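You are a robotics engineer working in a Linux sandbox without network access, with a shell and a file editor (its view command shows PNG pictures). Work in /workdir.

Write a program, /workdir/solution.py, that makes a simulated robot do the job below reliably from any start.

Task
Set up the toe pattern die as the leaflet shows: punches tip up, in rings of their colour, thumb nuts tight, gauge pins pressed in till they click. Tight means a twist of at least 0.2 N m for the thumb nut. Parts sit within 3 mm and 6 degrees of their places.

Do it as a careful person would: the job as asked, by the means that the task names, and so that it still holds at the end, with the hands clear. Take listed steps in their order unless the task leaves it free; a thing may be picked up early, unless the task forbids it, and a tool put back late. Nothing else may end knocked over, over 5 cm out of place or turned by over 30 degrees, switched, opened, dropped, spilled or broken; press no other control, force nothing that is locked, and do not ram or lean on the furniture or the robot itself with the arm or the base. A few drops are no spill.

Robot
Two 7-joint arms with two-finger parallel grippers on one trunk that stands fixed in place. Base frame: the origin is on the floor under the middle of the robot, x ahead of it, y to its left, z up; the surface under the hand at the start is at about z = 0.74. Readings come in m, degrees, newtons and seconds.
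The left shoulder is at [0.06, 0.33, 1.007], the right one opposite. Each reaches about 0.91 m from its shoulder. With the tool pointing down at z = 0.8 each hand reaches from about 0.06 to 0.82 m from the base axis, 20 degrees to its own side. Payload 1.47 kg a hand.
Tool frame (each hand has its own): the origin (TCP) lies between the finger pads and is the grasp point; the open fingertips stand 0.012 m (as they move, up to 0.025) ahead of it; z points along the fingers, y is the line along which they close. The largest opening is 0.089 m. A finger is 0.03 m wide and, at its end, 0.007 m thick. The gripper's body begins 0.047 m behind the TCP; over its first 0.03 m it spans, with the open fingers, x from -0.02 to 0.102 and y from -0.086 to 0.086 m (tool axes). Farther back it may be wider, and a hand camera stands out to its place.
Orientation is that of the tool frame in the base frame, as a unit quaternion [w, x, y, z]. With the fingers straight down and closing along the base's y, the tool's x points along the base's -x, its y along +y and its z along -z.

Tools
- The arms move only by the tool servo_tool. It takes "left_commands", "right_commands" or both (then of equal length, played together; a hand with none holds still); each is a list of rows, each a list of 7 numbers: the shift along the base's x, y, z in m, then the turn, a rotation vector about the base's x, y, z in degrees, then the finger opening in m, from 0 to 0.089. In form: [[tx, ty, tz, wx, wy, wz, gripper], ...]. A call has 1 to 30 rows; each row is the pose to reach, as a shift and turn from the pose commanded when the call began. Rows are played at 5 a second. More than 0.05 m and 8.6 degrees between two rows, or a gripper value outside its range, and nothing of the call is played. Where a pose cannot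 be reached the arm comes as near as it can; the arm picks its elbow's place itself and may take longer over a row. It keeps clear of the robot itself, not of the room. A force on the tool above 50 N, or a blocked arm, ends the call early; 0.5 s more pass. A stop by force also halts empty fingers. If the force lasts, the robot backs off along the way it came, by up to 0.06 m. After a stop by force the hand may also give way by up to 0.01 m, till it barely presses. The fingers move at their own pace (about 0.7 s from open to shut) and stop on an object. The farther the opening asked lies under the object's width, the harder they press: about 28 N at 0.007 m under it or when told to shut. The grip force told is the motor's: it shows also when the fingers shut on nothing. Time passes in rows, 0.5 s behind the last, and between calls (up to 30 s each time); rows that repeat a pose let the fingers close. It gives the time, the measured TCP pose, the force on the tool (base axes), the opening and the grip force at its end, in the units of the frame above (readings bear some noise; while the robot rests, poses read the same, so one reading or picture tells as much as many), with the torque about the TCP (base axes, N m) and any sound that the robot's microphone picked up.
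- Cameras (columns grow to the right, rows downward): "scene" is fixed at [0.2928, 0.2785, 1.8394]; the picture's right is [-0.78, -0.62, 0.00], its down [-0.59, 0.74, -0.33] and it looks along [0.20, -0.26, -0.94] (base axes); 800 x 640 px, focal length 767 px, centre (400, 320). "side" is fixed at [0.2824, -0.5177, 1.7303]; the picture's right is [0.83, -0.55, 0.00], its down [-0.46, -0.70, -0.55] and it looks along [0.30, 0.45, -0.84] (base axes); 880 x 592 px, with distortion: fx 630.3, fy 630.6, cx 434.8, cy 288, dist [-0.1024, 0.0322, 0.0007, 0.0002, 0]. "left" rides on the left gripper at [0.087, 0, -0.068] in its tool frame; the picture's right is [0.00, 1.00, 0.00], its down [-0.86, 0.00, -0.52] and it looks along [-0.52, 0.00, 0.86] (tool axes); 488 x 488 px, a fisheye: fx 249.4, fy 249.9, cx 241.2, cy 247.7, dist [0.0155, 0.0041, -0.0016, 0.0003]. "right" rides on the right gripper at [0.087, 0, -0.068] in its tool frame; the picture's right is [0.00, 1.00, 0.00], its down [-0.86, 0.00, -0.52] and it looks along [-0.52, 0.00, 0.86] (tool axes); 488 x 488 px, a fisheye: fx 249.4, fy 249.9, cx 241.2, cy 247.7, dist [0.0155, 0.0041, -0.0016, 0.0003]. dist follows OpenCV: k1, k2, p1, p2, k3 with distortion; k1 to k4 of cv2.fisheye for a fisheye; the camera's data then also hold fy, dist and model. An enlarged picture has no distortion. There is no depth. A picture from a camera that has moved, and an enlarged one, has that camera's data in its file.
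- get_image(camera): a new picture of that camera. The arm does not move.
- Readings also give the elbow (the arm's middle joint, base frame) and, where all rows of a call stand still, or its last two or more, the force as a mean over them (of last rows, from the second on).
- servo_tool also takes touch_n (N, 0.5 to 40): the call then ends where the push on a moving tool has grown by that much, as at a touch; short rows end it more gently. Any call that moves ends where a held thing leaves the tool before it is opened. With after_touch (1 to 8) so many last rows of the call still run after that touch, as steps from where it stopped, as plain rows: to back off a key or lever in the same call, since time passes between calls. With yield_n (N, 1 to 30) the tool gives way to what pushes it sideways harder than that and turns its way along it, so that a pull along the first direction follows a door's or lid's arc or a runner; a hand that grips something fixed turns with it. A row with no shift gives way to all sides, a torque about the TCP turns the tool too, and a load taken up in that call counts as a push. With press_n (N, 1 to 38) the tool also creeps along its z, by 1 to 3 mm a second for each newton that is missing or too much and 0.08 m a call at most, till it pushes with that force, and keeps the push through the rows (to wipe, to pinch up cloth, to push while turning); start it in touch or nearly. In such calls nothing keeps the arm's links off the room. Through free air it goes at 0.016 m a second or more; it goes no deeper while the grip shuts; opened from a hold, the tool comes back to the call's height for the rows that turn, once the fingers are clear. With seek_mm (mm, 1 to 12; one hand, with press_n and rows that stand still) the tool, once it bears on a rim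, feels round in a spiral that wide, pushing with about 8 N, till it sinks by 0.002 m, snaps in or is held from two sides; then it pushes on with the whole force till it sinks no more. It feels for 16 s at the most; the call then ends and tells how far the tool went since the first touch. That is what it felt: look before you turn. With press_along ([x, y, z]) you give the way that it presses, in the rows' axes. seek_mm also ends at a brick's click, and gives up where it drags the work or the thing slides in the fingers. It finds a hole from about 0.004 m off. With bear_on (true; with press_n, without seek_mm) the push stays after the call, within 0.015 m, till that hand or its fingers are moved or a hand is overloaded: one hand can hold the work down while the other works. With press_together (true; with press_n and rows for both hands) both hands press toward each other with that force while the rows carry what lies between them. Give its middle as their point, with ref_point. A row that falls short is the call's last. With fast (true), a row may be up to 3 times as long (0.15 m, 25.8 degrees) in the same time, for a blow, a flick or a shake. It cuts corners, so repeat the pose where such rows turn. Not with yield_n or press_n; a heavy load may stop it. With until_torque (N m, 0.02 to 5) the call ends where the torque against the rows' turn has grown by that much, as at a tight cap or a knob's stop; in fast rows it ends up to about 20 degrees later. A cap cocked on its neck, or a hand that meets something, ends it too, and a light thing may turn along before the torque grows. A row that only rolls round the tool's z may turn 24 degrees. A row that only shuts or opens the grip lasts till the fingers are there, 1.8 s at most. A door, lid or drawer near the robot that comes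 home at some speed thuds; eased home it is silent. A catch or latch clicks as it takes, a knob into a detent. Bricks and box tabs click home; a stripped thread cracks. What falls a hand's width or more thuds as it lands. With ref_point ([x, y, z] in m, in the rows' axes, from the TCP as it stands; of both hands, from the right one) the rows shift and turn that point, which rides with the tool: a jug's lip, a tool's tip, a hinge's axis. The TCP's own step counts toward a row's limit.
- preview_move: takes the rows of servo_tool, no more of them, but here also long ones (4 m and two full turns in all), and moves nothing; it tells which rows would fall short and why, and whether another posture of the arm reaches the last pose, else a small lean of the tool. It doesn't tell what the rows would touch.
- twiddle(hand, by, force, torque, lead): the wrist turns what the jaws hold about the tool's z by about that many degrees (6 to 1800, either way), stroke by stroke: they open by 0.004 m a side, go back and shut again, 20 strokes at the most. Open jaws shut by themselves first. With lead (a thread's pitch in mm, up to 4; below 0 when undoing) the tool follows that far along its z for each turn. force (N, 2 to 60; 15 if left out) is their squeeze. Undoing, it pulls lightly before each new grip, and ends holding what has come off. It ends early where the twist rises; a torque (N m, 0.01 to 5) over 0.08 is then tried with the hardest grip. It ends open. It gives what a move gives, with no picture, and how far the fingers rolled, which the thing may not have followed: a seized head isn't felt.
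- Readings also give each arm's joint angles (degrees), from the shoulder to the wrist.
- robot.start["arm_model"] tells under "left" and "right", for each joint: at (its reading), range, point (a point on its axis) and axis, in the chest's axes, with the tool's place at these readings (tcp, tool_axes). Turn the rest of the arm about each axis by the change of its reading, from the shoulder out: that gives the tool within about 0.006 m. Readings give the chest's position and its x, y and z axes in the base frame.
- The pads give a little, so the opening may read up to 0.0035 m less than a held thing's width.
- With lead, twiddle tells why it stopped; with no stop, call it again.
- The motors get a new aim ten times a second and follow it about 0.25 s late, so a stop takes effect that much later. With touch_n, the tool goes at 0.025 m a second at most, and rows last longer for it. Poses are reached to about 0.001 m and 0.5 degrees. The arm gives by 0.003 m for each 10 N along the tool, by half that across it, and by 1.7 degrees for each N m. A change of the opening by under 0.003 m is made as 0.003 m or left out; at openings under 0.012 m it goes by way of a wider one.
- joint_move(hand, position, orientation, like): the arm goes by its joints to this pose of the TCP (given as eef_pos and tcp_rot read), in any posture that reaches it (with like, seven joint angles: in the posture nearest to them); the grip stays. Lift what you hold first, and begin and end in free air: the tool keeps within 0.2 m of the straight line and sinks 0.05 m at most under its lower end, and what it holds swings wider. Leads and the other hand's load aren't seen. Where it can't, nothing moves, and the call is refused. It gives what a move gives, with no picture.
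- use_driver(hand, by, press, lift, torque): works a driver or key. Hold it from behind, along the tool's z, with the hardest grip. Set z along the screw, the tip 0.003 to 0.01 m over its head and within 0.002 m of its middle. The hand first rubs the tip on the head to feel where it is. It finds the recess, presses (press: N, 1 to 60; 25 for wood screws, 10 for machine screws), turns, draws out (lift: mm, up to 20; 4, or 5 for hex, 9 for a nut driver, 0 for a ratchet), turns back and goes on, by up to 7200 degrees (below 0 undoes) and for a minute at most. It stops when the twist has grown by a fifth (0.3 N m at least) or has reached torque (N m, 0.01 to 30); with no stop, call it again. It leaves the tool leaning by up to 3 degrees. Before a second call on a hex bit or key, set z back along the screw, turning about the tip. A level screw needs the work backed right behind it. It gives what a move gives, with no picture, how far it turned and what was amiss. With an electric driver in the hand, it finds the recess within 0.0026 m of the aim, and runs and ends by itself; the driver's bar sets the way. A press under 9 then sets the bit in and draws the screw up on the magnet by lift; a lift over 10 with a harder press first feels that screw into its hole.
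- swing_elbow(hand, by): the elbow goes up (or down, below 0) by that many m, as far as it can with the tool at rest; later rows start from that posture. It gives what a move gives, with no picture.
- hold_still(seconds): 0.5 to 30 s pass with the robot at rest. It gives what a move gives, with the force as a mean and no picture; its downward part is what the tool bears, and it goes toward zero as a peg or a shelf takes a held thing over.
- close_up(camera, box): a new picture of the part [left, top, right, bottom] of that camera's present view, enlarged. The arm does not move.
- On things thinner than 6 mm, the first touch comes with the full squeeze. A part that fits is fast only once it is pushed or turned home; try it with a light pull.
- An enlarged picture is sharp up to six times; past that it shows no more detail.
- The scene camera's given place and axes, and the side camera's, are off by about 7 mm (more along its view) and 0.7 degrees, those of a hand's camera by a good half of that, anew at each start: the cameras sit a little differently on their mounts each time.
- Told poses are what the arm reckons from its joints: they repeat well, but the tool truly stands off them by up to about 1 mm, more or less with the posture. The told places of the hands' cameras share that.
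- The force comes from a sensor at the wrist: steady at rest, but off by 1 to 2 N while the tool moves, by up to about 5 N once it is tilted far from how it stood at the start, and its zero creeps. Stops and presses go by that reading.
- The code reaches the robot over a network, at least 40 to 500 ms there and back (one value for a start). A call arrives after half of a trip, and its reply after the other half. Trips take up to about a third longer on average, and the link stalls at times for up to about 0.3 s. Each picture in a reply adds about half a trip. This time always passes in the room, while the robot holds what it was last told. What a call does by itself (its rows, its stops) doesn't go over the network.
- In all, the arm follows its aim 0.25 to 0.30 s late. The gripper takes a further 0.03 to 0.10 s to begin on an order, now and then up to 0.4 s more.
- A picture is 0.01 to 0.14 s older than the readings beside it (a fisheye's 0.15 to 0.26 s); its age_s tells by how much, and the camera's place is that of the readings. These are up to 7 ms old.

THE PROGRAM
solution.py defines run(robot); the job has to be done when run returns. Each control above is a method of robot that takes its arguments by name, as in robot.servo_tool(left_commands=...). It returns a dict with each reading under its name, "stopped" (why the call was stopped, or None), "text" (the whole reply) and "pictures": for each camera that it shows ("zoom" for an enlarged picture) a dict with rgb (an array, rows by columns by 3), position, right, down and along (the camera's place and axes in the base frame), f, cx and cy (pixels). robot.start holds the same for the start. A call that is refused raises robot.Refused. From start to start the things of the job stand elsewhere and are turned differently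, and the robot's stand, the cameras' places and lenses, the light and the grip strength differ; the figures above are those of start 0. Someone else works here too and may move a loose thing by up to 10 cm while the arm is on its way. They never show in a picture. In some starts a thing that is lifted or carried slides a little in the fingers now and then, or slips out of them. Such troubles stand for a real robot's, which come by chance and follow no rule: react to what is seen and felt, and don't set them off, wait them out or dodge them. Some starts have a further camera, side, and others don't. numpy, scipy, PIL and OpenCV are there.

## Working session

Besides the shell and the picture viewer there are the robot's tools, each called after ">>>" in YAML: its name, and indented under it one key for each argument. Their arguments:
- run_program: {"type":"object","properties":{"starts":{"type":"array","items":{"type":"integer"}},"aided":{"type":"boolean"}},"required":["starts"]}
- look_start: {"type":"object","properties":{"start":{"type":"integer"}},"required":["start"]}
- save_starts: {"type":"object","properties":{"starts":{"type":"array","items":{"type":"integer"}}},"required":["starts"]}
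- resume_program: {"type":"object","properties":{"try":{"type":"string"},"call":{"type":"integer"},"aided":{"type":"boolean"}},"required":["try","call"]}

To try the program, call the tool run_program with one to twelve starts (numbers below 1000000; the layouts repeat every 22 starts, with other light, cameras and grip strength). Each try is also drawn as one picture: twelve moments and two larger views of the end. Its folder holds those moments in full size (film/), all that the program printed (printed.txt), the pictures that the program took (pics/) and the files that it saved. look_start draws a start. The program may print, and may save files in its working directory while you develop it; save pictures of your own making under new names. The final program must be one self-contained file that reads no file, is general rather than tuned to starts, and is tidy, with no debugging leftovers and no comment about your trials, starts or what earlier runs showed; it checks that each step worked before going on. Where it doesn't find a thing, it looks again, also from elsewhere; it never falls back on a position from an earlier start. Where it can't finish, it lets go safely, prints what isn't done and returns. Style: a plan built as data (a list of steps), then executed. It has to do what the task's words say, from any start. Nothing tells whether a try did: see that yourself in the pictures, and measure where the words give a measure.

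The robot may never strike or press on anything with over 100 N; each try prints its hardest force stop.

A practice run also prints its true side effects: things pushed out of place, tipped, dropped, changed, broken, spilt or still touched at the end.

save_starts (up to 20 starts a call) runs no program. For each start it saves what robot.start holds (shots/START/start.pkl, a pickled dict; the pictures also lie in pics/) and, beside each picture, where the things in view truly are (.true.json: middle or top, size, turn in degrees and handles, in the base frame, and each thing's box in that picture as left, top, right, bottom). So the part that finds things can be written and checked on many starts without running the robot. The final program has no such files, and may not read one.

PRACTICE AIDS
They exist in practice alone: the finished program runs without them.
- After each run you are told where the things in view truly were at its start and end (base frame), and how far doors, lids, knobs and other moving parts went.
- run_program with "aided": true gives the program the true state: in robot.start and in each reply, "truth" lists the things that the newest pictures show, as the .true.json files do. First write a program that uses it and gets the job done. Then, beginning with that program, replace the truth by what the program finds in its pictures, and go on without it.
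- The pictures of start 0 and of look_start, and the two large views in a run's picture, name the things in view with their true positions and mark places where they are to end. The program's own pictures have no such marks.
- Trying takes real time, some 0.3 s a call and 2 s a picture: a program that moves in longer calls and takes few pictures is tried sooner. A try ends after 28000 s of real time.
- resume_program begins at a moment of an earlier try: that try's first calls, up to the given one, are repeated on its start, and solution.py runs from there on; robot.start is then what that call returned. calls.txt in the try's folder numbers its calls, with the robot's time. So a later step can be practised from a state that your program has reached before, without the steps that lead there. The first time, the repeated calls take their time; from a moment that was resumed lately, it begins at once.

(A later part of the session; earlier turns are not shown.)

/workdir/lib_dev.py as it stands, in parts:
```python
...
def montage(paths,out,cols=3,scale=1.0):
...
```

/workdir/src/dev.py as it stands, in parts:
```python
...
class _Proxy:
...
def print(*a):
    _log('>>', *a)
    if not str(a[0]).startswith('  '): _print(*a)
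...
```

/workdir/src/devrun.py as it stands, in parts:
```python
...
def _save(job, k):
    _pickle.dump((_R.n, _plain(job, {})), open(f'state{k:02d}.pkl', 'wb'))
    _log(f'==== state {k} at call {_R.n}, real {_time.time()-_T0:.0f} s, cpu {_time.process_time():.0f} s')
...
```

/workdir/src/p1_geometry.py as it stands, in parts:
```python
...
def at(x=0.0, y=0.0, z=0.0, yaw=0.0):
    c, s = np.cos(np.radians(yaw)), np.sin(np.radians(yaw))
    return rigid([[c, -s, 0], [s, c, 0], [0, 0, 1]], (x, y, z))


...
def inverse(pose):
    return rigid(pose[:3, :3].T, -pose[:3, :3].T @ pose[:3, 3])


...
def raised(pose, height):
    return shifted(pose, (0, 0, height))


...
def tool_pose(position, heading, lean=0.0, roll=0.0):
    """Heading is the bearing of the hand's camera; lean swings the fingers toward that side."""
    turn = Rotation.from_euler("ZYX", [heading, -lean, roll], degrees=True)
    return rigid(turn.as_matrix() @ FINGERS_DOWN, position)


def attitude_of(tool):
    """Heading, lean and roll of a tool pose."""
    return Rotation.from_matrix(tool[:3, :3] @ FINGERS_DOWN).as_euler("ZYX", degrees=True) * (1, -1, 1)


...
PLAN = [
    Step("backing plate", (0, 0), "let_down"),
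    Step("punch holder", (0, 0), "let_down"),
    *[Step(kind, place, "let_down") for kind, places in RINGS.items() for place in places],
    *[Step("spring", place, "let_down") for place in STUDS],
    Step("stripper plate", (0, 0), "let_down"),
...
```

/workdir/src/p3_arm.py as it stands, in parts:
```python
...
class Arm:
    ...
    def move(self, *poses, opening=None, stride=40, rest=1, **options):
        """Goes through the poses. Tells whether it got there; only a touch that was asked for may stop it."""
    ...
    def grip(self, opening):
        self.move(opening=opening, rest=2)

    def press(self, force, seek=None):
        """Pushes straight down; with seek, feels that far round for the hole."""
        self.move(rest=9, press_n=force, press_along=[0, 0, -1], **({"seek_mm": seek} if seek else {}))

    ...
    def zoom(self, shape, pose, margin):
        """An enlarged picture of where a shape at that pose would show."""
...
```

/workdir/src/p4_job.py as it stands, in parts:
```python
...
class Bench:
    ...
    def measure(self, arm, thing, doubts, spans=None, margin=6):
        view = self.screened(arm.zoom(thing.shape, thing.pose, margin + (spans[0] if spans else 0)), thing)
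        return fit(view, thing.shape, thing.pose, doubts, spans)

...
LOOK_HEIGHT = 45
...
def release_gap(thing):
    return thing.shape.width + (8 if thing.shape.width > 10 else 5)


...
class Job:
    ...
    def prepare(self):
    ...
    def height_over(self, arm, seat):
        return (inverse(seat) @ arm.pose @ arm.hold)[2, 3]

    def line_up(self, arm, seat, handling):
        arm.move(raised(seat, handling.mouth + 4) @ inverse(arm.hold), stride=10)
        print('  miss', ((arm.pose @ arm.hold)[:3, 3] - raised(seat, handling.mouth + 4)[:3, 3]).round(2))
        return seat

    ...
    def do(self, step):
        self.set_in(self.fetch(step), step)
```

```bash
cd /workdir; cat src/p4_job.py
```

```text
# ---------------------------------------------------------------- what is on the bench

class Thing:
    """A thing on the bench; doubt is how far its pose may be off."""

    def __init__(self, kind, pose, doubt=0.0):
        self.kind, self.shape, self.pose, self.doubt = kind, SHAPES[kind], pose, doubt
        self.step = None
        self.lost = False


@lru_cache(maxsize=None)
def hand_points(gap):
    """Points on the gripper, and the berth that each is given."""
    points = np.vstack([box_points(low, high, 3 if high[2] > -5 else 12) for low, high in hand_boxes(gap)])
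    return points, 6 * ramp(-points[:, 2], 0, 50)


class Bench:
    """The things as they were last seen, and the looks that find them."""

    LEFT_WALL, RIGHT_END, BACK_WALL = 595, -600, 355

    def __init__(self, arms):
        self.arms, self.things = arms, []

    def all(self, *kinds):
        return [thing for thing in self.things if thing.kind in kinds]

    def one(self, kind):
        return next(iter(self.all(kind)), None)

    def loose(self, *kinds):
        return [thing for thing in self.all(*kinds) if not thing.step]

    def forget(self, things):
        self.things = [thing for thing in self.things if thing not in things]

    def left_wall(self):
        """The wall's y; till the die is found, it is taken to be close beside the shoulder."""
        return self.one("die").pose[1, 3] + self.LEFT_WALL if self.one("die") else 470

    def clearance(self, tool, gap, skip=()):
        """The least room round the gripper."""
        points, berth = hand_points(round(gap))
        points = apply(tool, points)
        least = (points[:, 2] - TABLE - berth).min()
        if self.one("die"):
            x, y = self.one("die").pose[:2, 3]
            least = min(least, y + self.LEFT_WALL - points[:, 1].max(), x + self.BACK_WALL - points[:, 0].max())
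        for thing in self.things:
            if thing not in skip:
                local = apply(inverse(thing.pose), points)
                near = ((local > thing.shape.low - 25) & (local < thing.shape.high + 25)).all(1)
                if near.any():
                    least = min(least, (thing.shape.distance(local[near]) - berth[near]).min() - thing.doubt)
        return least

    def screened(self, view, thing):
        """The view, told of the other things that may hide this one."""
        others = [(other.pose, other.shape.low, other.shape.high) for other in self.things
                  if other is not thing and other.kind not in ("leaflet", "rack", "lug")]
        return View(view.picture, inverse(view.told) @ view.pose, view.screens + others)

    def measure(self, arm, thing, doubts, spans=None, margin=6):
        view = self.screened(arm.zoom(thing.shape, thing.pose, margin + (spans[0] if spans else 0)), thing)
        return fit(view, thing.shape, thing.pose, doubts, spans)

    def free_cells(self, *kinds):
        """The cells of the top view that lie on the bench, in front of the leaflet and off things of these kinds."""
        local = apply(inverse(self.one("die").pose), np.dstack([BENCH, np.full(BENCH.shape[:2], TABLE + 5)]))
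        free = (local[..., 1] < self.LEFT_WALL) & (local[..., 1] > self.RIGHT_END) & (local[..., 0] < self.BACK_WALL)
        for thing in self.all("leaflet", *kinds):
            inside = apply(inverse(thing.pose) @ self.one("die").pose, local)[..., :2]
            free &= ~((inside > thing.shape.low[:2]) & (inside < thing.shape.high[:2])).all(-1)
        return free

    def find_slab(self, kind, hue, z, views, allowed):
        shape = SHAPES[kind]
        for guess in TopView(views, z + shape.height).slabs(shape, hue, z, allowed):
            view = min(views, key=lambda view: apart(view.pose, guess) - 300 * view.sees(guess[None, :3, 3])[0])
            found = fit(view, shape, guess, (10, 10, 1, 0.3, 0.3, 5), (10, 10, 0, 0, 0, 5))
            if found.support > 0.45:
                self.things.append(Thing(kind, at(*found.pose[:2, 3], z, yaw_of(found.pose)), 2))
                return self.things[-1]
        return None

    def find_leaflet(self, views):
        fits = [fit(view, SHAPES["leaflet"], self.one("die").pose @ at(145), (30, 30, 1, 0.5, 1, 6),
                    (55, 70, 0, 0, 0, 12)) for view in views]
        best = max(fits, key=lambda found: found.support * found.shown)
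        if best.support > 0.5:
            self.things.append(Thing("leaflet", at(*best.pose[:2, 3], TABLE, yaw_of(best.pose)), 6))

    def find_rings(self, views):
        """Finds the springs and nuts from where the hands are."""
        self.forget(self.loose(*LYING_LOOSE))
        allowed = self.free_cells("block", "punch holder")
        spots = []
        for view in views:
            spots += [spot for spot in TopView([view], TABLE + 12).spots("yellow", allowed)
                      if all(np.linalg.norm(spot - other) > 15 for other in spots)]
        for spot in spots:
            guess = at(*spot, TABLE)
            arm, _ = min(zip(self.arms, views),
                         key=lambda pair: apart(pair[1].pose, guess) - 300 * pair[1].sees(guess[None, :3, 3])[0])
            view = self.screened(arm.zoom(SHAPES["thumb nut"], guess, 14), None)
            fits = {kind: fit(view, SHAPES[kind], guess, (10, 10, 0.5, 0.3, 0.3, 0), (14, 14, 0, 0, 0, 0))
                    for kind in LYING_LOOSE}
            kind = max(fits, key=lambda kind: fits[kind].support)
            if fits[kind].support > 0.5 and all(apart(other.pose, fits[kind].pose) > 15
                                                for other in self.all(*LYING_LOOSE)):
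                self.things.append(Thing(kind, at(*fits[kind].pose[:2, 3], TABLE), 1.5))

    def stock_block(self, arm):
        """Tells what stands in each hole of the block, from where the hand is."""
        self.forget(self.loose(*STANDING_IN_BLOCK))
        block = self.one("block")
        view = arm.zoom(Slab(120, 200, 65), block.pose, 8)
        found = fit(view, block.shape, block.pose, (5, 5, 0.5, 0.2, 0.2, 3), (8, 8, 0, 0, 0, 3))
        if found.support < 0.5:
            raise Setback("the block is not where it was")
        block.pose, block.doubt = at(*found.pose[:2, 3], TABLE, yaw_of(found.pose)), 0.5
        wood = np.median(view.colours(apply(block.pose, [(x + 12, y + 14, 18) for x, y in SLOTS])), axis=0)
        for x, y in SLOTS:
            foot = block.pose @ at(x, y, SLOT_FLOOR)
            head, body = (np.median(view.colours(apply(foot, line((0, 0, low), (0, 0, high), 9)[0])), axis=0) / wood
                          for low, high in ((48, 58), (22, 32)))
            if head[1] > 1.8 * head[0]:
                kind = "gauge pin"
            elif body.max() < 0.3:
                kind = "medium punch"
            elif body[2] < 0.45 * body[0]:
                kind = "large punch"
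            else:
                kind = "small punch"
            found = fit(self.screened(view, None), SHAPES[kind], foot, (1, 1, 0.3, 1, 1, 0), (1.5, 1.5, 0, 0, 0, 0))
            if found.support > 0.4:
                self.things.append(Thing(kind, foot, 0.5))


# ---------------------------------------------------------------- choosing how to hold and set a part

Grasp = namedtuple("Grasp", "cost arm thing tool")
Setting = namedtuple("Setting", "cost yaw drop")
LOOK_HEIGHT = 45


def open_gap(thing):
    return thing.shape.width + (16 if thing.shape.width > 10 else 12)


def release_gap(thing):
    return thing.shape.width + (8 if thing.shape.width > 10 else 5)


def grip_on(thing, heading, lean, offset):
    """The tool's pose in a part's own frame; offset moves the fingers sideways along the part."""
    shape = thing.shape
    tips = tool_pose((0, 0, shape.height - HANDLING[thing.kind].bite), heading, lean)
    return tips @ at(np.clip(lean / 4, -10, 10) + offset, 0, -finger_length(shape.width))


def best_setting(bench, arm, thing, hold, seat, handling):
    """The best way to set a part, held so, on the seat; None where the hand has no room or reach."""
    ways = []
    for yaw in (0, 180) if thing.kind in PLATES else range(0, 360, 15):
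        tool = seat @ at(yaw=yaw) @ inverse(hold)
        spare = min(arm.spare_reach(raised(tool, height)) for height in (handling.drop, handling.mouth + 25))
        if spare > 0 and arm.winding(tool) < 160:
            ways.append((arm.winding(tool) / 40 + max(0, 12 - spare) / 2, yaw, tool))
    best, skip = None, [thing] + bench.all("rack")
    for cost, yaw, tool in sorted(ways, key=lambda way: way[0]):
        if best and cost >= best.cost:
            break
        for drop in np.linspace(0, handling.drop, 1 + int(np.ceil(handling.drop / 3))):
            room = min(bench.clearance(raised(tool, drop), gap, skip) for gap in (thing.shape.width, release_gap(thing)))
            total = cost + drop / 2 + 3 * max(0, 2.5 - room)
            if room > 0.8 and (not best or total < best.cost):
                best = Setting(total, yaw, drop)
            if room > 2.5:
                break
    return best


def best_grasp(bench, things, seat, handling, most_lean=45):
    """The best grasp on one of the things that also lets it be set on the seat; None where there is none."""
    ways = []
    for thing, arm in product(things, bench.arms):
        bearing = arm.bearing(thing.pose) - yaw_of(thing.pose)
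        headings = (-90, 90) if thing.kind in PLATES else range(0, 360, 15)
        leans = [lean for lean in (0, 2, 4, *range(7, 46, 4)) if lean <= most_lean]
        for heading, lean, sign in product(headings, leans, (1, -1)):
            if sign > 0 or lean:
                tool = thing.pose @ grip_on(thing, heading, sign * lean, 0)
                spare = min(arm.spare_reach(raised(tool, height)) for height in (0, LOOK_HEIGHT))
                winding = abs(wrapped(heading - bearing))
                if spare > 0 and winding < 160:
                    cost = lean / 2 + winding / 40 + max(0, 12 - spare) / 2 + apart(thing.pose, at(*arm.shoulder)) / 200
                    ways += [(cost + abs(offset) / 5, arm, thing, heading, sign * lean, offset)
                             for offset in ((0, -5, 5) if thing.kind in RINGS else (0,))]
    best, settings = None, {}
    for cost, arm, thing, heading, lean, offset in sorted(ways, key=lambda way: way[0]):
        if best and cost >= best.cost:
            break
        grip = grip_on(thing, heading, lean, offset)
        if (arm, lean, offset) not in settings:
            settings[arm, lean, offset] = best_setting(bench, arm, thing, inverse(grip), seat, handling)
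        setting = settings[arm, lean, offset]
        if not setting or (best and cost + setting.cost >= best.cost):
            continue
        skip = [thing] + (bench.all("rack") if thing.kind in PLATES else [])
        room = min(bench.clearance(raised(thing.pose @ grip, height), gap, skip)
                   for height, gap in ((0, open_gap(thing)), (0, thing.shape.width), (25, open_gap(thing))))
        total = cost + setting.cost + 3 * max(0, 2.5 - room)
        if room > 0.5 and (not best or total < best.cost):
            best = Grasp(total, arm, thing, grip)
    return best


# ---------------------------------------------------------------- the job

class Job:
    CRUISE = TABLE + 108

    def __init__(self, robot):
        self.arms = [Arm(robot, "left"), Arm(robot, "right")]
        self.bench = Bench(self.arms)

    # ---- getting about

    def lifted(self, arm, tool):
        """The tool pose, raised till the hand and its load pass over everything on the bench."""
        points = hand_points(round(arm.gap))[0]
        if arm.load:
            points = np.vstack([points, apply(arm.hold, box_points(arm.load.shape.low, arm.load.shape.high, 100))])
        return arm.drawn_in(raised(tool, max(0, self.CRUISE - apply(tool, points)[:, 2].min())))

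    def travel(self, arm, goal, opening=None):
        """Up, across and down to the goal, drawing back on the way where the leaflet is too near."""
        for other in self.arms:
            if other is not arm:
                self.park(other)
        self.cross(arm, goal, opening)

    def cross(self, arm, goal, opening=None):
        gap = arm.gap if opening is None else opening
        start, end = self.lifted(arm, arm.aimed), self.lifted(arm, goal)
        skip = [thing for thing in self.bench.things if thing.kind != "leaflet"]
        for back in (0, 50, 100, 150):
            middle = [shifted(start, (-back, 0, 0)), shifted(end, (-back, 0, 0))] if back else []
            path = [start, *middle, end, goal]
            if min(self.bench.clearance(tool_pose(aim[:3], *aim[3:]), gap, skip) for aim in arm.course(path, 30)) > 0:
                break
        arm.parked, stride = False, 30 if arm.load else 45
        if arm.side == "left":
            if not np.allclose(start, arm.aimed, atol=1):
                arm.move(start, stride=stride, rest=0)
            arm.mind_elbow(path, self.bench.left_wall() - 30)
        arm.move(*path, opening=opening, stride=stride, rest=2)

    def park(self, arm):
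        """Takes the hand out of the other's way, to where its camera overlooks the bench."""
        if not arm.parked:
            self.cross(arm, tool_pose((490, 250, 1040) if arm.side == "left" else (460, -330, 1040), 0, 30), 89)
        arm.parked = True

    # ---- looking

    def overlook(self):
        """Whole pictures of the bench from both hands."""
        for arm in self.arms:
            self.park(arm)
        return [arm.look() for arm in self.arms]

    def calibrate(self, arm):
        """Finds how the hand's camera truly sits, from views of the die with the wrist turned."""
        die = self.bench.one("die")
        corners = apply(at(z=die.shape.height), [(x, y, 0) for x in (-60, 60) for y in (-115, 0, 115)])
        bearing = arm.bearing(die.pose)
        above = arm.drawn_in(tool_pose(die.pose[:3, 3] + (-20, 0, 185), 0))[:3, 3]
        poses = [tool_pose(above, bearing + turn) for turn in (-100, 0, 100)]
        poses.append(tool_pose(above + (-60, 0, 10), bearing, 20))
        sightings = []
        for tool in poses:
            self.travel(arm, tool, 89)
            view = arm.zoom(die.shape, die.pose, 22)
            found = fit(view, die.shape, die.pose, (10, 10, 5, 1, 1, 2), (16, 16, 0, 0, 0, 2))
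            if found.support > 0.5:
                sightings.append((view, view.project(apply(found.pose, corners))))
        if len(sightings) < 3:
            raise Setback(f"the {arm.side} camera did not see the die well")

        def misses(x):
            points = apply(die.pose @ motion(x[6:]), corners)
            return np.concatenate([(view.pixels(apply(inverse(view.told @ motion(x[:6])), points)) - seen).ravel() / 0.5
                                   for view, seen in sightings] + [x / (5, 5, 5, 0.6, 0.6, 0.6, 20, 20, 0.05, 0.1, 0.1, 1)])

        solution = least_squares(misses, np.zeros(12))
        print(arm.side, solution.x.round(2), np.abs(solution.fun[:-12]).mean() / 2)
        arm.correction = motion(solution.x[:6])
        found = die.pose @ motion(solution.x[6:])
        die.pose, die.doubt = at(*found[:2, 3], TABLE, yaw_of(found)), 0.0

    def prepare(self):
        bench = self.bench
        bench.things = []
        die = bench.find_slab("die", "blue", TABLE, self.overlook(), True)
        if not die:
            raise Setback("the die is not in sight")
        for arm in self.arms:
            self.calibrate(arm)
        bench.things += [Thing("stud", die.pose @ STUD_LINE @ at(*place)) for place in STUDS]
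        bench.things += [Thing("lug", die.pose @ at(-7.5, y), 1) for y in (-138, 138)]
        self.survey()

    def survey(self):
        """Finds anew all that is not yet in its place."""
        bench, views = self.bench, self.overlook()
        bench.forget(bench.loose("leaflet", "block", *PLATES, *STANDING_IN_BLOCK))
        bench.find_leaflet(views)
        bench.find_slab("block", "wood", TABLE, views, bench.free_cells("die", "rack"))
        for kind, hue in PLATES.items():
            if not bench.one(kind):
                bench.find_slab(kind, hue, TABLE + 20, views, bench.free_cells("die", "block"))
        if not bench.one("rack") and bench.one("backing plate"):
            bench.things.append(Thing("rack", raised(bench.one("backing plate").pose, -20), 2))
        bench.find_rings(views)
        block, arm = bench.one("block"), self.arms[1]
        if block:
            self.travel(arm, arm.drawn_in(block.pose @ tool_pose((5, 0, 150), 0)), 89)
            bench.stock_block(arm)

    # ---- taking a part

    def seat(self, step):
        return self.bench.one("die").pose @ STUD_LINE @ at(*step.place, HANDLING[step.kind].seat)

    def take(self, grasp):
        """Looks closely at the part and grips it. Tells whether it did; it doesn't where the part has moved."""
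        arm, thing = grasp.arm, grasp.thing
        self.travel(arm, raised(thing.pose @ grasp.tool, LOOK_HEIGHT), open_gap(thing))
        if thing.kind in STANDING_IN_BLOCK:
            found = self.bench.measure(arm, thing, (1, 1, 0.3, 0.7, 0.7, 0), (3, 3, 0, 0, 0, 0))
        elif thing.kind in PLATES:
            found = self.bench.measure(arm, thing, (5, 5, 0.5, 0.2, 0.2, 3), (10, 10, 0, 0, 0, 4))
        else:
            found = self.bench.measure(arm, thing, (5, 5, 0.3, 0.2, 0.2, 0), (12, 12, 0, 0, 0, 0))
        if found.support < 0.45:
            thing.lost = True
            raise Setback(f"the {thing.kind} is not where it was")
        moved, thing.pose, thing.doubt = apart(found.pose, thing.pose), found.pose, 0.3
        if moved > 5:
            return False
        tool = at(*(thing.pose @ at(z=thing.shape.height - 8))[:2, 3], thing.pose[2, 3], yaw_of(thing.pose)) @ grasp.tool
        arm.move(raised(tool, 22), rest=0)
        if not arm.move(tool, touch_n=5):
            thing.lost = True
            raise Setback(f"the fingers met something beside the {thing.kind}")
        arm.grip(0)
        if abs(arm.gap + 1.5 - thing.shape.width) > 3:
            thing.lost = True
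            raise Setback(f"the fingers missed the {thing.kind}")
        arm.load, arm.hold = thing, inverse(arm.pose) @ thing.pose
        arm.hold[1, 3] = 0
        self.bench.forget([thing])
        arm.move(raised(arm.aimed, 22), stride=8, rest=0)
        return True

    def fetch(self, step):
        """Takes a part for the step, and gives the arm that holds it."""
        handling = HANDLING[step.kind]
        for _ in range(6):
            things = self.bench.loose(step.kind)
            if not things:
                raise Setback(f"no {step.kind} is in sight")
            grasp = best_grasp(self.bench, things, self.seat(step), handling, 2 if step.finish == "screw_tight" else 45)
            if not grasp:
                raise Setback(f"the hands cannot get at the {step.kind}")
            print(step.kind, step.place, grasp.arm.side, round(grasp.cost, 1), attitude_of(grasp.thing.pose @ grasp.tool).round())
            if self.take(grasp):
                return grasp.arm
        raise Setback(f"the {step.kind} could not be taken")

    # ---- setting it in

    def measure_load(self, arm):
        """Finds how the part lies in the fingers."""
        thing = arm.load
        turn = at(yaw=0 if thing.kind in PLATES else attitude_of(arm.pose)[0] - yaw_of(arm.pose @ arm.hold))
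        thing.pose = arm.pose @ arm.hold @ turn
        if thing.kind in PLATES:
            found = self.bench.measure(arm, thing, (0.5, 3, 2, 3, 0.5, 0.5), (0, 4, 4, 4, 0, 0))
        else:
            found = self.bench.measure(arm, thing, (1.5, 0.5, 1.5, 0.5, 3, 0), (3, 0, 3, 0, 6, 0))
        if found.support > 0.4:
            arm.hold = inverse(arm.pose) @ found.pose @ inverse(turn)

    def set_in(self, arm, step):
        thing, handling, seat = arm.load, HANDLING[step.kind], self.seat(step)
        setting = best_setting(self.bench, arm, thing, arm.hold, seat, handling)
        if not setting:
            raise Setback(f"the hand has no room to set the {step.kind} in")
        print('  setting', np.round(setting, 1))
        seat = seat @ at(yaw=setting.yaw)
        self.travel(arm, raised(seat, handling.mouth + 25) @ inverse(arm.hold))
        self.measure_load(arm)
        guide = self.bench.one(handling.guide)
        self.bench.things.append(thing)
        found = self.bench.measure(arm, guide, (2, 2, 0.5, 0.2, 0.2, 1), (2, 2, 0, 0, 0, 0))
        self.bench.forget([thing])
        if found.support < 0.4:
            raise Setback(f"the {guide.kind} does not show well")
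        seat = found.pose @ inverse(guide.pose) @ seat
        getattr(self, step.finish)(arm, seat, handling, setting)
        arm.load = None
        arm.move(raised(arm.aimed, LOOK_HEIGHT), rest=2)
        thing.pose, thing.step, thing.doubt = seat, step, 0.0
        found = self.bench.measure(arm, thing, (0.5, 0.5, 5, 1, 1, 0.5 if thing.kind in PLATES else 0), (0, 0, 14, 0, 0, 0))
        print('  seated', round(found.support, 2), (inverse(seat) @ found.pose)[:3, 3].round(1))
        thing.pose = self.seat(step)
        self.bench.things.append(thing)

    def height_over(self, arm, seat):
        return (inverse(seat) @ arm.pose @ arm.hold)[2, 3]

    def line_up(self, arm, seat, handling):
        arm.move(raised(seat, handling.mouth + 4) @ inverse(arm.hold), stride=10)
        print('  miss', ((arm.pose @ arm.hold)[:3, 3] - raised(seat, handling.mouth + 4)[:3, 3]).round(2))
        return seat

    def let_down(self, arm, seat, handling, setting):
        aim = self.line_up(arm, seat, handling)
        for _ in range(3):
            if arm.move(raised(aim, setting.drop) @ inverse(arm.hold), touch_n=3):
                break
            print('  touch at', self.height_over(arm, seat))
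            if self.height_over(arm, seat) < handling.drop + 1:
                break
            arm.press(8, seek=3)
            print('  after seek', self.height_over(arm, seat), ((arm.pose @ arm.hold)[:3, 3] - seat[:3, 3]).round(2))
            aim = shifted(aim, np.r_[((arm.pose @ arm.hold)[:2, 3] - aim[:2, 3]), 0])
        thing, arm.load = arm.load, None
        arm.grip(release_gap(thing))

    def screw_tight(self, arm, seat, handling, setting):
        aim = self.line_up(arm, seat, handling)
        arm.move(raised(aim, handling.mouth - 5) @ inverse(arm.hold), touch_n=3)
        print('  touch at', self.height_over(arm, seat))
        arm.load = None
        for _ in range(4):
            arm.read(arm.robot.twiddle(hand=arm.side, by=1800, torque=0.3, lead=1.25))
            arm.take_aim()
            arm.opening = arm.gap
            print('  nut at', self.height_over(arm, seat))
            if "twist" in arm.text:
                break

    def press_home(self, arm, seat, handling, setting):
        aim = self.line_up(arm, seat, handling)
        arm.move(aim @ inverse(arm.hold), touch_n=3)
        print('  touch at', self.height_over(arm, seat))
        arm.press(25, seek=3)
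        print('  pin at', self.height_over(arm, seat))
        thing, arm.load = arm.load, None
        arm.grip(release_gap(thing))

    def do(self, step):
        self.set_in(self.fetch(step), step)
```

```bash
cd /workdir; cat src/dev.py src/devrun.py src/cfg.py build.sh mont.py; ls runs; cat lib_dev.py | head -80
```

```text
# ================================================================ development harness
import pickle as _pickle, time as _time, os as _os, traceback as _tb

class _Proxy:
    def __init__(s, robot, n=0):
        s._r, s.n, s.start, s.Refused = robot, n, robot.start, robot.Refused
        s.t = robot.start.get('time', 0)
    def __getattr__(s, name):
        f = getattr(s._r, name)
        def call(**kw):
            t = _time.time()
            r = f(**kw); s.n += 1; s.t = r.get('time', s.t)
            h = 'left' if ('left_commands' in kw or kw.get('hand') == 'left' or kw.get('camera') == 'left') else 'right'
            opts = {k: v for k, v in kw.items() if not k.endswith('_commands')}
            if name in ('close_up', 'get_image'):
                _log(f'  #{s.n} {name} {opts}')
            else:
                extra = [l for l in r['text'].split('\n') if l.strip() and not l.startswith(('left_', 'right_', 'chest', 'time', 'left joints', 'right joints'))]
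                rows = kw.get(h + '_commands', [])
                _log(f"  #{s.n} t{s.t:.0f} {name[:5]} {h[0]} {len(rows)} {opts or ''} p{np.round(np.array(r[h+'_eef_pos'])*1e3,1).tolist()} g{r[h+'_finger_gap']*1e3:.1f} F{r[h+'_wrist_force']} j{[int(v) for v in r[h+'_joint angles']]} ey{r[h+'_elbow'][1]:.2f} {extra or ''}")
            return r
        return call

_LOG = open('log.txt', 'w')
def _log(*a):
    _LOG.write(' '.join(str(x) for x in a) + '\n'); _LOG.flush()
_print = print
def print(*a):
    _log('>>', *a)
    if not str(a[0]).startswith('  '): _print(*a)
_R = None
def _p6(M):
    return np.round(np.r_[M[:3, 3], Rotation.from_matrix(M[:3, :3]).as_rotvec(degrees=True)], 2).tolist()
_fit, _nfit = fit, [0]
def fit(view, shape, guess, doubts, spans=None):
    out = _fit(view, shape, guess, doubts, spans)
    name = next((k for k, v in SHAPES.items() if v is shape), '?'); _nfit[0] += 1
    tag = f"f{_R.n:04d}_{_nfit[0]:03d}_{name.replace(' ', '_')}"
    _log(f'    {tag} sup {out.support:.2f}/{out.shown} at {np.round(out.pose[:3,3],2).tolist()} yaw {yaw_of(out.pose):.2f} d {_p6(inverse(guess) @ out.pose)}')
    im = np.ascontiguousarray(view.picture['rgb'][..., ::-1])
    for P, c in ((guess, (255, 128, 0)), (out.pose, (0, 0, 255))):
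        pts, _ = shown_outline(view, shape, P)
        if len(pts):
            for u in view.project(apply(P, pts)):
                cv2.circle(im, (int(u[0] * 16), int(u[1] * 16)), 12, c, -1, cv2.LINE_AA, 4)
    cv2.imwrite(tag + '.jpg', im)
    pic = dict(view.picture); pic['rgb'] = cv2.imencode('.png', pic['rgb'])[1]
    _pickle.dump(dict(pic=pic, corr=inverse(view.told) @ view.pose, screens=view.screens, kind=name, guess=guess, doubts=doubts, spans=spans, out=tuple(out)), open(tag + '.pkl', 'wb'))
    return out
_move = Arm.move
def _move2(self, *a, **k):
    try:
        return _move(self, *a, **k)
    finally:
        _log('      aim err', np.round(self.coordinates(self.pose, self.aim[3]) - self.aim, 1).tolist())
Arm.move = _move2

def _plain(o, memo):
    if id(o) in memo: return ('@ref', id(o))
    if isinstance(o, (Job, Arm, Bench, Thing, Linkage)):
        memo[id(o)] = 1
        return ('@obj', id(o), type(o).__name__, {k: _plain(v, memo) for k, v in vars(o).items() if k not in ('robot', 'shape')})
    if isinstance(o, Step): return ('@step', PLAN.index(o))
    if isinstance(o, list): return [_plain(v, memo) for v in o]
    return o
def _build(o, memo, robot):
    if isinstance(o, tuple) and o and isinstance(o[0], str):
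        if o[0] == '@ref': return memo[o[1]]
        if o[0] == '@step': return PLAN[o[1]]
        if o[0] == '@obj':
            x = memo[o[1]] = object.__new__(globals()[o[2]])
            for k, v in o[3].items(): setattr(x, k, _build(v, memo, robot))
            if o[2] == 'Thing': x.shape = SHAPES[x.kind]
            if o[2] in ('Arm', 'Job'): x.robot = robot
            return x
    if isinstance(o, list): return [_build(v, memo, robot) for v in o]
    return o
def _save(job, k):
    _pickle.dump((_R.n, _plain(job, {})), open(f'state{k:02d}.pkl', 'wb'))
    _log(f'==== state {k} at call {_R.n}, real {_time.time()-_T0:.0f} s, cpu {_time.process_time():.0f} s')
_T0 = _time.time()
def run(robot):
    global _R
    _R = robot = _Proxy(robot)
    try:
        if RESUME:
            robot.n, st = _pickle.load(open(f'/workdir/runs/{RESUME[0]}/state{RESUME[1]:02d}.pkl', 'rb'))
            job, first = _build(st, {}, robot), RESUME[1]
        else:
            job, first = Job(robot), 0
            job.prepare()
        for k in range(first, min(STOP, len(PLAN))):
            _save(job, k)
            job.do(PLAN[k])
        _save(job, min(STOP, len(PLAN)))
    except Exception:
        print(_tb.format_exc()[-700:])
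RESUME=('011_start0',3); STOP=30
#!/bin/bash
# usage: build.sh [extra dev files...]
cd /workdir; cat src/p1_geometry.py src/p2_vision.py src/p3_arm.py src/p4_job.py "$@" > solution.py; python3 -m pyflakes solution.py 2>/dev/null; python3 -c "import ast;ast.parse(open('solution.py').read())"
import sys,glob; from lib_dev import *
d=sys.argv[1]; fs=[]
for pat in sys.argv[4:]: fs+=sorted(glob.glob(f'runs/{d}*/{pat}*.jpg') if '/' not in d else glob.glob(f'{d}/{pat}*.jpg'))
montage(fs,'tmp/a.png',int(sys.argv[2]),float(sys.argv[3])); print(len(fs))
003_start0
004_start0
005_start0
006_start0
007_start0
008_start15
008_start19
008_start3
008_start6
009_start0
010_start0
011_start0
012_start0
import cv2, numpy as np, json
def load(path):
    p=json.load(open(path.replace('.png','.json')))
    p={k:(np.array(v) if isinstance(v,list) else v) for k,v in p.items()}
    p['rgb']=cv2.imread(path)[:,:,::-1].copy()
    return p
def montage(paths,out,cols=3,scale=1.0):
    ims=[cv2.imread(p) if isinstance(p,str) else p for p in paths]
    ims=[cv2.resize(i,None,fx=scale,fy=scale,interpolation=cv2.INTER_AREA if scale<1 else cv2.INTER_CUBIC) for i in ims]
    h=max(i.shape[0] for i in ims); w=max(i.shape[1] for i in ims)
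    rows=(len(ims)+cols-1)//cols
    M=np.zeros((rows*h,cols*w,3),np.uint8)
    for k,i in enumerate(ims):
        M[k//cols*h:k//cols*h+i.shape[0],k%cols*w:k%cols*w+i.shape[1]]=i
        lab=paths[k].split('/')[-1] if isinstance(paths[k],str) else str(k)
        cv2.putText(M,lab,(k%cols*w+4,k//cols*h+14),0,0.45,(0,255,255),1)
    cv2.imwrite(out,M)
```

View /workdir/start0/pics/000_scene.png

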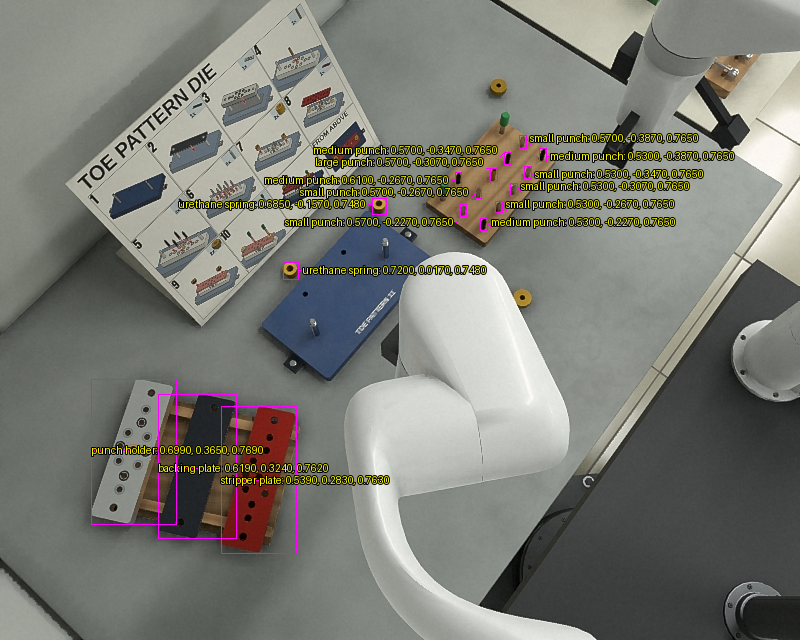

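```bash
cd /workdir; ls runs/012_start0 | head -20; ls runs/012_start0/film; ls tmp | head -60; tail -45 runs/012_start0/log.txt | cut -c1-420
```

```text
calls.txt
f0088_001_medium_punch.jpg
f0088_001_medium_punch.pkl
f0094_002_medium_punch.jpg
f0094_002_medium_punch.pkl
f0095_003_punch_holder.jpg
f0095_003_punch_holder.pkl
f0102_004_medium_punch.jpg
f0102_004_medium_punch.pkl
f0104_005_medium_punch.jpg
f0104_005_medium_punch.pkl
f0110_006_medium_punch.jpg
f0110_006_medium_punch.pkl
f0111_007_punch_holder.jpg
f0111_007_punch_holder.pkl
f0118_008_medium_punch.jpg
f0118_008_medium_punch.pkl
f0120_009_medium_punch.jpg
f0120_009_medium_punch.pkl
f0126_010_medium_punch.jpg
00_0s.png
01_35s.png
02_80s.png
03_102s.png
04_133s.png
05_170s.png
06_258s.png
07_341s.png
08_469s.png
09_584s.png
10_931s.png
11_1056s.png
a.png
b.png
c.png
c1.py
c2.py
cal0.npy
k1.py
k2.py
m0.png
m1.png
m2.png
m3.png
t1.py
t2.py
t3.py
t4.py
t5.py
t6.py
v1.py
v2.py
  #322 t1036 servo r 3  p[609.3, -223.4, 836.7] g14.1 F[-0.5, 0.0, -1.2] j[7, 23, 3, 110, -1, 42, -3] ey-0.30 
      aim err [0.2, 0.1, -0.5, -0.1, -0.0, 0.1]
>>   setting [ 0. 15.  0.]
  #323 t1040 servo r 17  p[672.0, 33.7, 855.0] g14.1 F[-0.4, 0.1, -1.3] j[26, 54, 8, 55, -7, 66, 4] ey-0.21 
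      aim err [-0.3, -0.0, -0.0, 0.0, 0.0, 0.0]
  #324 close_up {'camera': 'right', 'box': [197, 226, 279, 357]}
    f0324_062_gauge_pin sup 0.90/82 at [673.17, 34.34, 785.98] yaw 29.68 d [0.33, -0.32, 0.99, -0.42, 0.29, 0.0]
  #325 close_up {'camera': 'right', 'box': [96, 147, 407, 385]}
    f0325_063_die sup 0.85/131 at [624.94, -10.15, 740.14] yaw -0.18 d [-0.49, 0.28, 0.14, -0.05, 0.03, 0.01]
  #326 t1043 servo r 4  p[671.7, 33.8, 833.6] g14.1 F[-0.7, -0.3, -1.4] j[25, 54, 9, 58, -7, 62, 4] ey-0.21 
      aim err [0.2, 0.2, 0.4, 0.0, 0.2, 0.2]
>>   miss [0.34 0.61 0.52]
  #327 t1044 servo r 2 {'touch_n': 3} p[671.5, 33.2, 825.7] g14.1 F[0.5, 0.2, -3.0] j[25, 55, 9, 59, -7, 61, 4] ey-0.21 ["stopped in row 1 (right hand): the force on the tool changed by as much as was asked; the commanded pose now lies on the row's line, as far along as the tool got"]
      aim err [0.1, -0.4, 0.0, 0.0, 0.3, 0.1]
>>   touch at 11.624479752907433
  #328 t1048 servo r 10 {'press_n': 25, 'press_along': [0, 0, -1], 'seek_mm': 3} p[676.1, 35.4, 816.6] g13.7 F[-0.7, -0.1, -2.1] j[26, 58, 8, 54, -7, 63, 4] ey-0.20 ['the right tool went since the first touch: [0.0036, 0.0019, -0.0095]', 'stopped in row 10 (right hand): it sank and bears again, or is held from two sides; the commanded pose is now the measured one']
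      aim err [0.0, 0.0, 0.0, 0.0, 0.0, 0.0]
>>   pin at 2.5094477272142655
  #329 t1050 servo r 3  p[676.6, 35.6, 816.5] g21.6 F[-0.5, 0.1, -0.8] j[26, 58, 8, 53, -7, 64, 3] ey-0.20 
      aim err [0.4, 0.2, -0.1, 0.0, 0.0, 0.0]
  #330 t1051 servo r 4  p[676.8, 35.4, 861.7] g21.6 F[-0.6, 0.1, -1.0] j[26, 56, 9, 49, -7, 69, 3] ey-0.20 
      aim err [0.5, -0.0, 0.1, 0.0, 0.0, -0.0]
  #331 close_up {'camera': 'right', 'box': [212, 212, 265, 299]}
    f0331_064_gauge_pin sup 0.56/82 at [673.14, 34.87, 750.91] yaw 14.81 d [0.57, 0.02, 5.83, -0.16, 1.54, -0.0]
>>   seated 0.56 [0.6 0.  5.8]
==== state 19 at call 331, real 1171 s, cpu 103 s
>> gauge pin (55, -45) right 3.1 [ 0. -0.  0.]
  #332 t1055 servo r 14  p[611.2, -387.1, 860.7] g29.6 F[-0.4, -0.1, -0.9] j[-4, 22, -2, 105, 0, 52, -6] ey-0.34 
      aim err [0.4, -0.3, 0.3, 0.1, -0.1, 0.0]
  #333 close_up {'camera': 'right', 'box': [208, 197, 268, 294]}
    f0333_065_gauge_pin sup 0.21/78 at [609.69, -384.33, 745.06] yaw 0.09 d [-1.01, 2.45, 0.06, -0.86, -0.53, 0.0]
>> Traceback (most recent call last):
  File "solution.py", line 1250, in run
    job.do(PLAN[k])
    ~~~~~~^^^^^^^^^
  File "solution.py", line 1154, in do
    self.set_in(self.fetch(step), step)
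                ~~~~~~~~~~^^^^^^
  File "solution.py", line 1066, in fetch
    if self.take(grasp):
       ~~~~~~~~~^^^^^^^
  File "solution.py", line 1036, in take
    raise Setback(f"the {thing.kind} is not where it was")
<run_path>.Setback: the gauge pin is not where it was
```

```bash
cd /workdir; ls runs/003_start0/pics runs/004_start0/pics runs/005_start0/pics | head -70; ls shots/0 shots/0/pics; cat shots/0/pics/000_scene.true.json | head -c 2500
```

```text
runs/003_start0/pics:
000_left.json
000_left.png
000_right.json
000_right.png
000_scene.json
000_scene.png
000_side.json
000_side.png
001_zoom.json
001_zoom.png
002_zoom.json
002_zoom.png
003_zoom.json
003_zoom.png
004_zoom.json
004_zoom.png
005_zoom.json
005_zoom.png
006_zoom.json
006_zoom.png
007_zoom.json
007_zoom.png
008_zoom.json
008_zoom.png
009_zoom.json
009_zoom.png
010_zoom.json
010_zoom.png
011_zoom.json
011_zoom.png

runs/004_start0/pics:
000_left.json
000_left.png
000_right.json
000_right.png
000_scene.json
000_scene.png
000_side.json
000_side.png
004_right.json
004_right.png
005_zoom.json
005_zoom.png
007_zoom.json
007_zoom.png
008_zoom.json
008_zoom.png
011_right.json
011_right.png
012_zoom.json
012_zoom.png

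runs/005_start0/pics:
000_left.json
000_left.png
000_right.json
000_right.png
000_scene.json
000_scene.png
000_side.json
000_side.png
shots/0:
pics
start.pkl

shots/0/pics:
000_left.json
000_left.png
000_left.true.json
000_right.json
000_right.png
000_right.true.json
000_scene.json
000_scene.png
000_scene.true.json
000_side.json
000_side.png
000_side.true.json
{"time_s": 0.0, "things": [{"name": "backing plate", "centre": [0.619, 0.324, 0.762], "size": [0.196, 0.056, 0.004], "yaw": -63.0, "tilt": 0, "foot_top_z": [0.76, 0.764], "box": [158, 394, 236, 538]}, {"name": "punch holder", "centre": [0.699, 0.365, 0.769], "size": [0.196, 0.056, 0.018], "yaw": -63.0, "tilt": 0, "foot_top_z": [0.76, 0.778], "box": [91, 379, 176, 524]}, {"name": "stripper plate", "centre": [0.539, 0.283, 0.763], "size": [0.196, 0.056, 0.006], "yaw": -63.0, "tilt": 0, "foot_top_z": [0.76, 0.766], "box": [221, 406, 296, 553]}, {"name": "large punch", "centre": [0.57, -0.307, 0.765], "size": [0.008, 0.008, 0.04], "yaw": -90.0, "tilt": 0, "foot_top_z": [0.745, 0.785], "box": [490, 168, 497, 181]}, {"name": "medium punch", "centre": [0.53, -0.227, 0.765], "size": [0.008, 0.008, 0.04], "yaw": -90.0, "tilt": 0, "foot_top_z": [0.745, 0.785], "box": [480, 218, 487, 230]}, {"name": "medium punch", "centre": [0.57, -0.347, 0.765], "size": [0.008, 0.008, 0.04], "yaw": -90.0, "tilt": 0, "foot_top_z": [0.745, 0.785], "box": [504, 152, 511, 164]}, {"name": "medium punch", "centre": [0.61, -0.267, 0.765], "size": [0.008, 0.008, 0.04], "yaw": -90.0, "tilt": 0, "foot_top_z": [0.745, 0.785], "box": [455, 172, 461, 185]}, {"name": "medium punch", "centre": [0.53, -0.387, 0.765], "size": [0.008, 0.008, 0.04], "yaw": -90.0, "tilt": 0, "foot_top_z": [0.745, 0.785], "box": [539, 148, 546, 161]}, {"name": "small punch", "centre":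 [0.53, -0.267, 0.765], "size": [0.008, 0.008, 0.04], "yaw": -90.0, "tilt": 0, "foot_top_z": [0.745, 0.785], "box": [495, 201, 502, 212]}, {"name": "small punch", "centre": [0.53, -0.307, 0.765], "size": [0.008, 0.008, 0.04], "yaw": -90.0, "tilt": 0, "foot_top_z": [0.745, 0.785], "box": [510, 183, 517, 195]}, {"name": "small punch", "centre": [0.53, -0.347, 0.765], "size": [0.008, 0.008, 0.04], "yaw": -90.0, "tilt": 0, "foot_top_z": [0.745, 0.785], "box": [524, 166, 531, 178]}, {"name": "small punch", "centre": [0.57, -0.227, 0.765], "size": [0.008, 0.008, 0.04], "yaw": -90.0, "tilt": 0, "foot_top_z": [0.745, 0.785], "box": [460, 204, 466, 216]}, {"name": "small punch", "centre": [0.57, -0.267, 0.765], "size": [0.008, 0.008, 0.04], "yaw": -90.0, "tilt": 0, "foot_top_z": [0.745, 0.785], "box": [475, 187, 481, 198]}, {"name": "small punch", "centre": [0.57, -0.387, 0.765], "size": [0.008, 0.008, 0.04], "yaw": -90.0, "tilt": 0, "foot_top_z": [0.745, 0.785], "box": [519, 135, 526, 148]}, {"name": "urethane spring", "centre": [0.72, 0.017, 0.74
```

View /workdir/runs/012_start0/film/11_1056s.png

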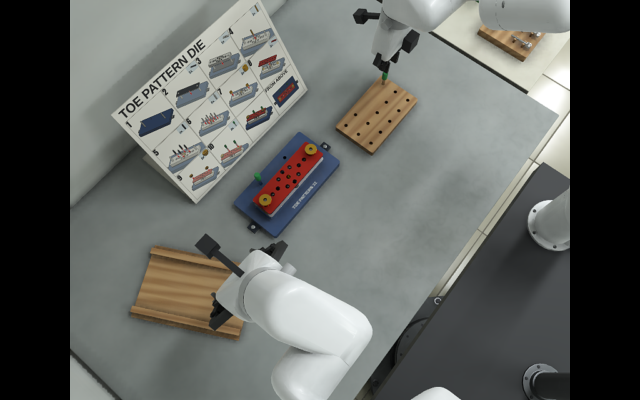

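```bash
cd /workdir; python3 -c "
from lib_dev import *
import glob
fs=sorted(glob.glob('runs/003_start0/pics/*zoom.png'))+sorted(glob.glob('runs/004_start0/pics/*zoom.png'))
montage(fs,'tmp/a.png',5,0.4)
print([cv2.imread(f).shape for f in fs])"
```

```text
[(640, 800, 3), (640, 800, 3), (640, 800, 3), (640, 800, 3), (640, 800, 3), (640, 800, 3), (640, 800, 3), (640, 800, 3), (640, 800, 3), (640, 800, 3), (640, 800, 3), (488, 488, 3), (488, 488, 3), (488, 488, 3), (488, 488, 3)]
```

View /workdir/tmp/a.png

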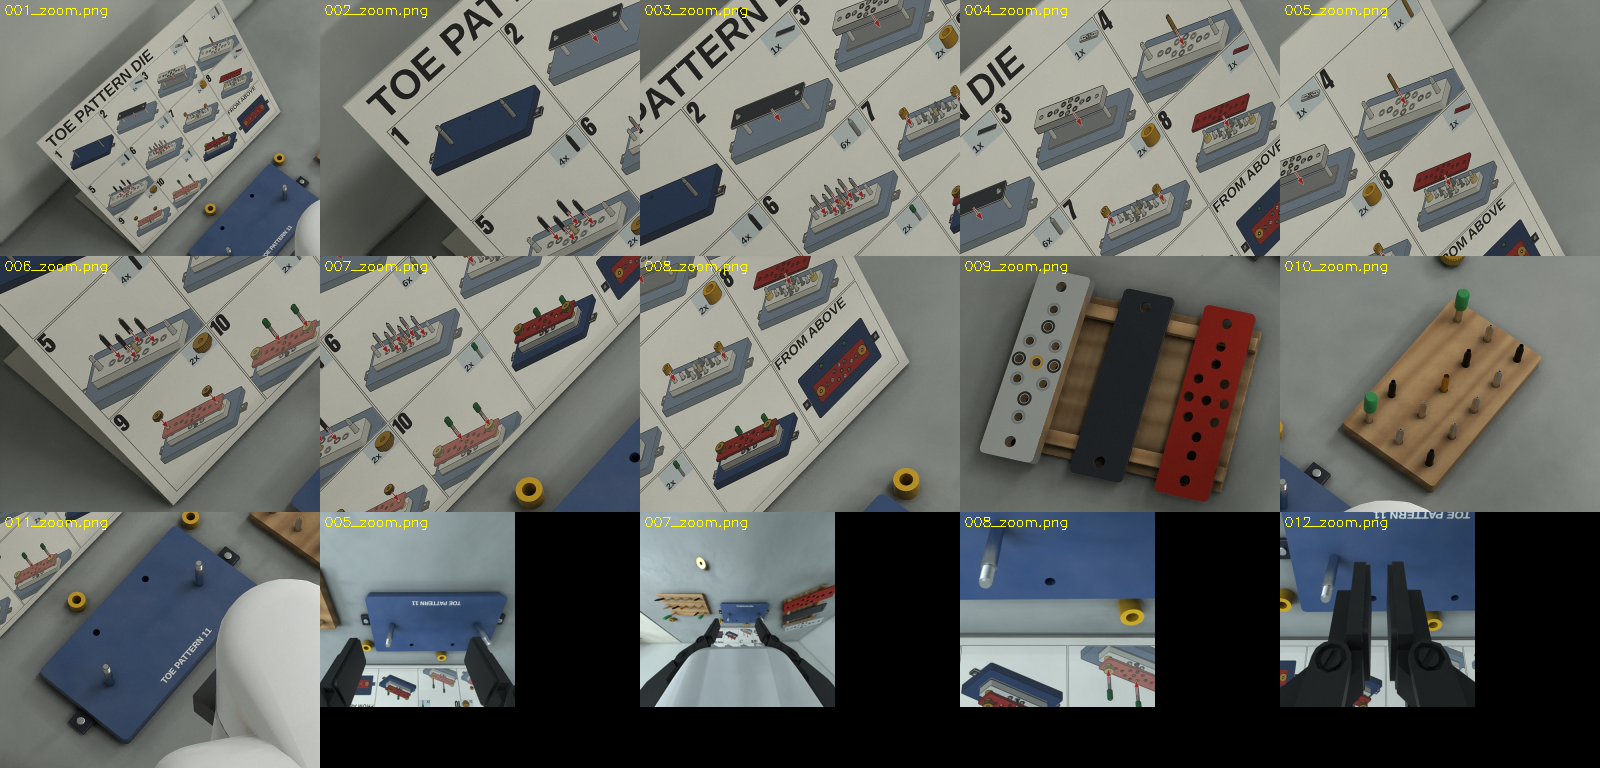

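```bash
cd /workdir; cat > tmp/exp.py <<'EOF'

RESUME=None
def _ph(self, arm, seat, handling, setting):
    aim = self.line_up(arm, seat, handling)
    arm.move(aim @ inverse(arm.hold), touch_n=8)
    print('touch at', self.height_over(arm, seat), arm.force)
    thing = arm.load
    if not hasattr(self, 'second'):
        self.second = True
        arm.press(30)
        print('pin at', self.height_over(arm, seat), arm.force, arm.text[-300:])
    arm.load = None
    arm.grip(release_gap(thing))
    arm.move(raised(arm.aimed, LOOK_HEIGHT), rest=2)
    thing.pose = seat
    found = self.bench.measure(arm, thing, (1, 1, 5, 1, 1, 0), (1.5, 1.5, 14, 0, 0, 0))
    print('before', found.support, (inverse(seat) @ found.pose)[:3, 3].round(1))
    top = (found.pose @ at(z=63))[:3, 3]
    head = attitude_of(arm.aimed)[0]
    tool = tool_pose(top + (0, 0, 24.4), head)
    arm.move(raised(tool, 8), opening=0, rest=4)
    arm.move(raised(tool, -20), touch_n=4)
    print('tips touch', arm.pose[2, 3] - tool[2, 3], arm.force)
    for f in (10, 20, 35):
        arm.press(f)
        print('pressed', f, arm.pose[2, 3] - tool[2, 3], arm.force, [l for l in arm.text.split('\n') if not l.startswith(('left', 'right', 'chest'))])
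    arm.move(raised(arm.aimed, 10))
    arm.move(raised(arm.aimed, -LOOK_HEIGHT + 30), opening=30) if False else arm.move(opening=30, rest=3)
Job.press_home = _ph
def run(robot):
    global _R
    _R = robot = _Proxy(robot)
    try:
        job = Job(robot); job.prepare()
        for k in (18, 19):
            _save(job, k)
            job.do(PLAN[k])
    except Exception:
        print(_tb.format_exc()[-700:])
EOF
./build.sh src/dev.py src/devrun.py tmp/exp.py
```

```text
(no output)
```

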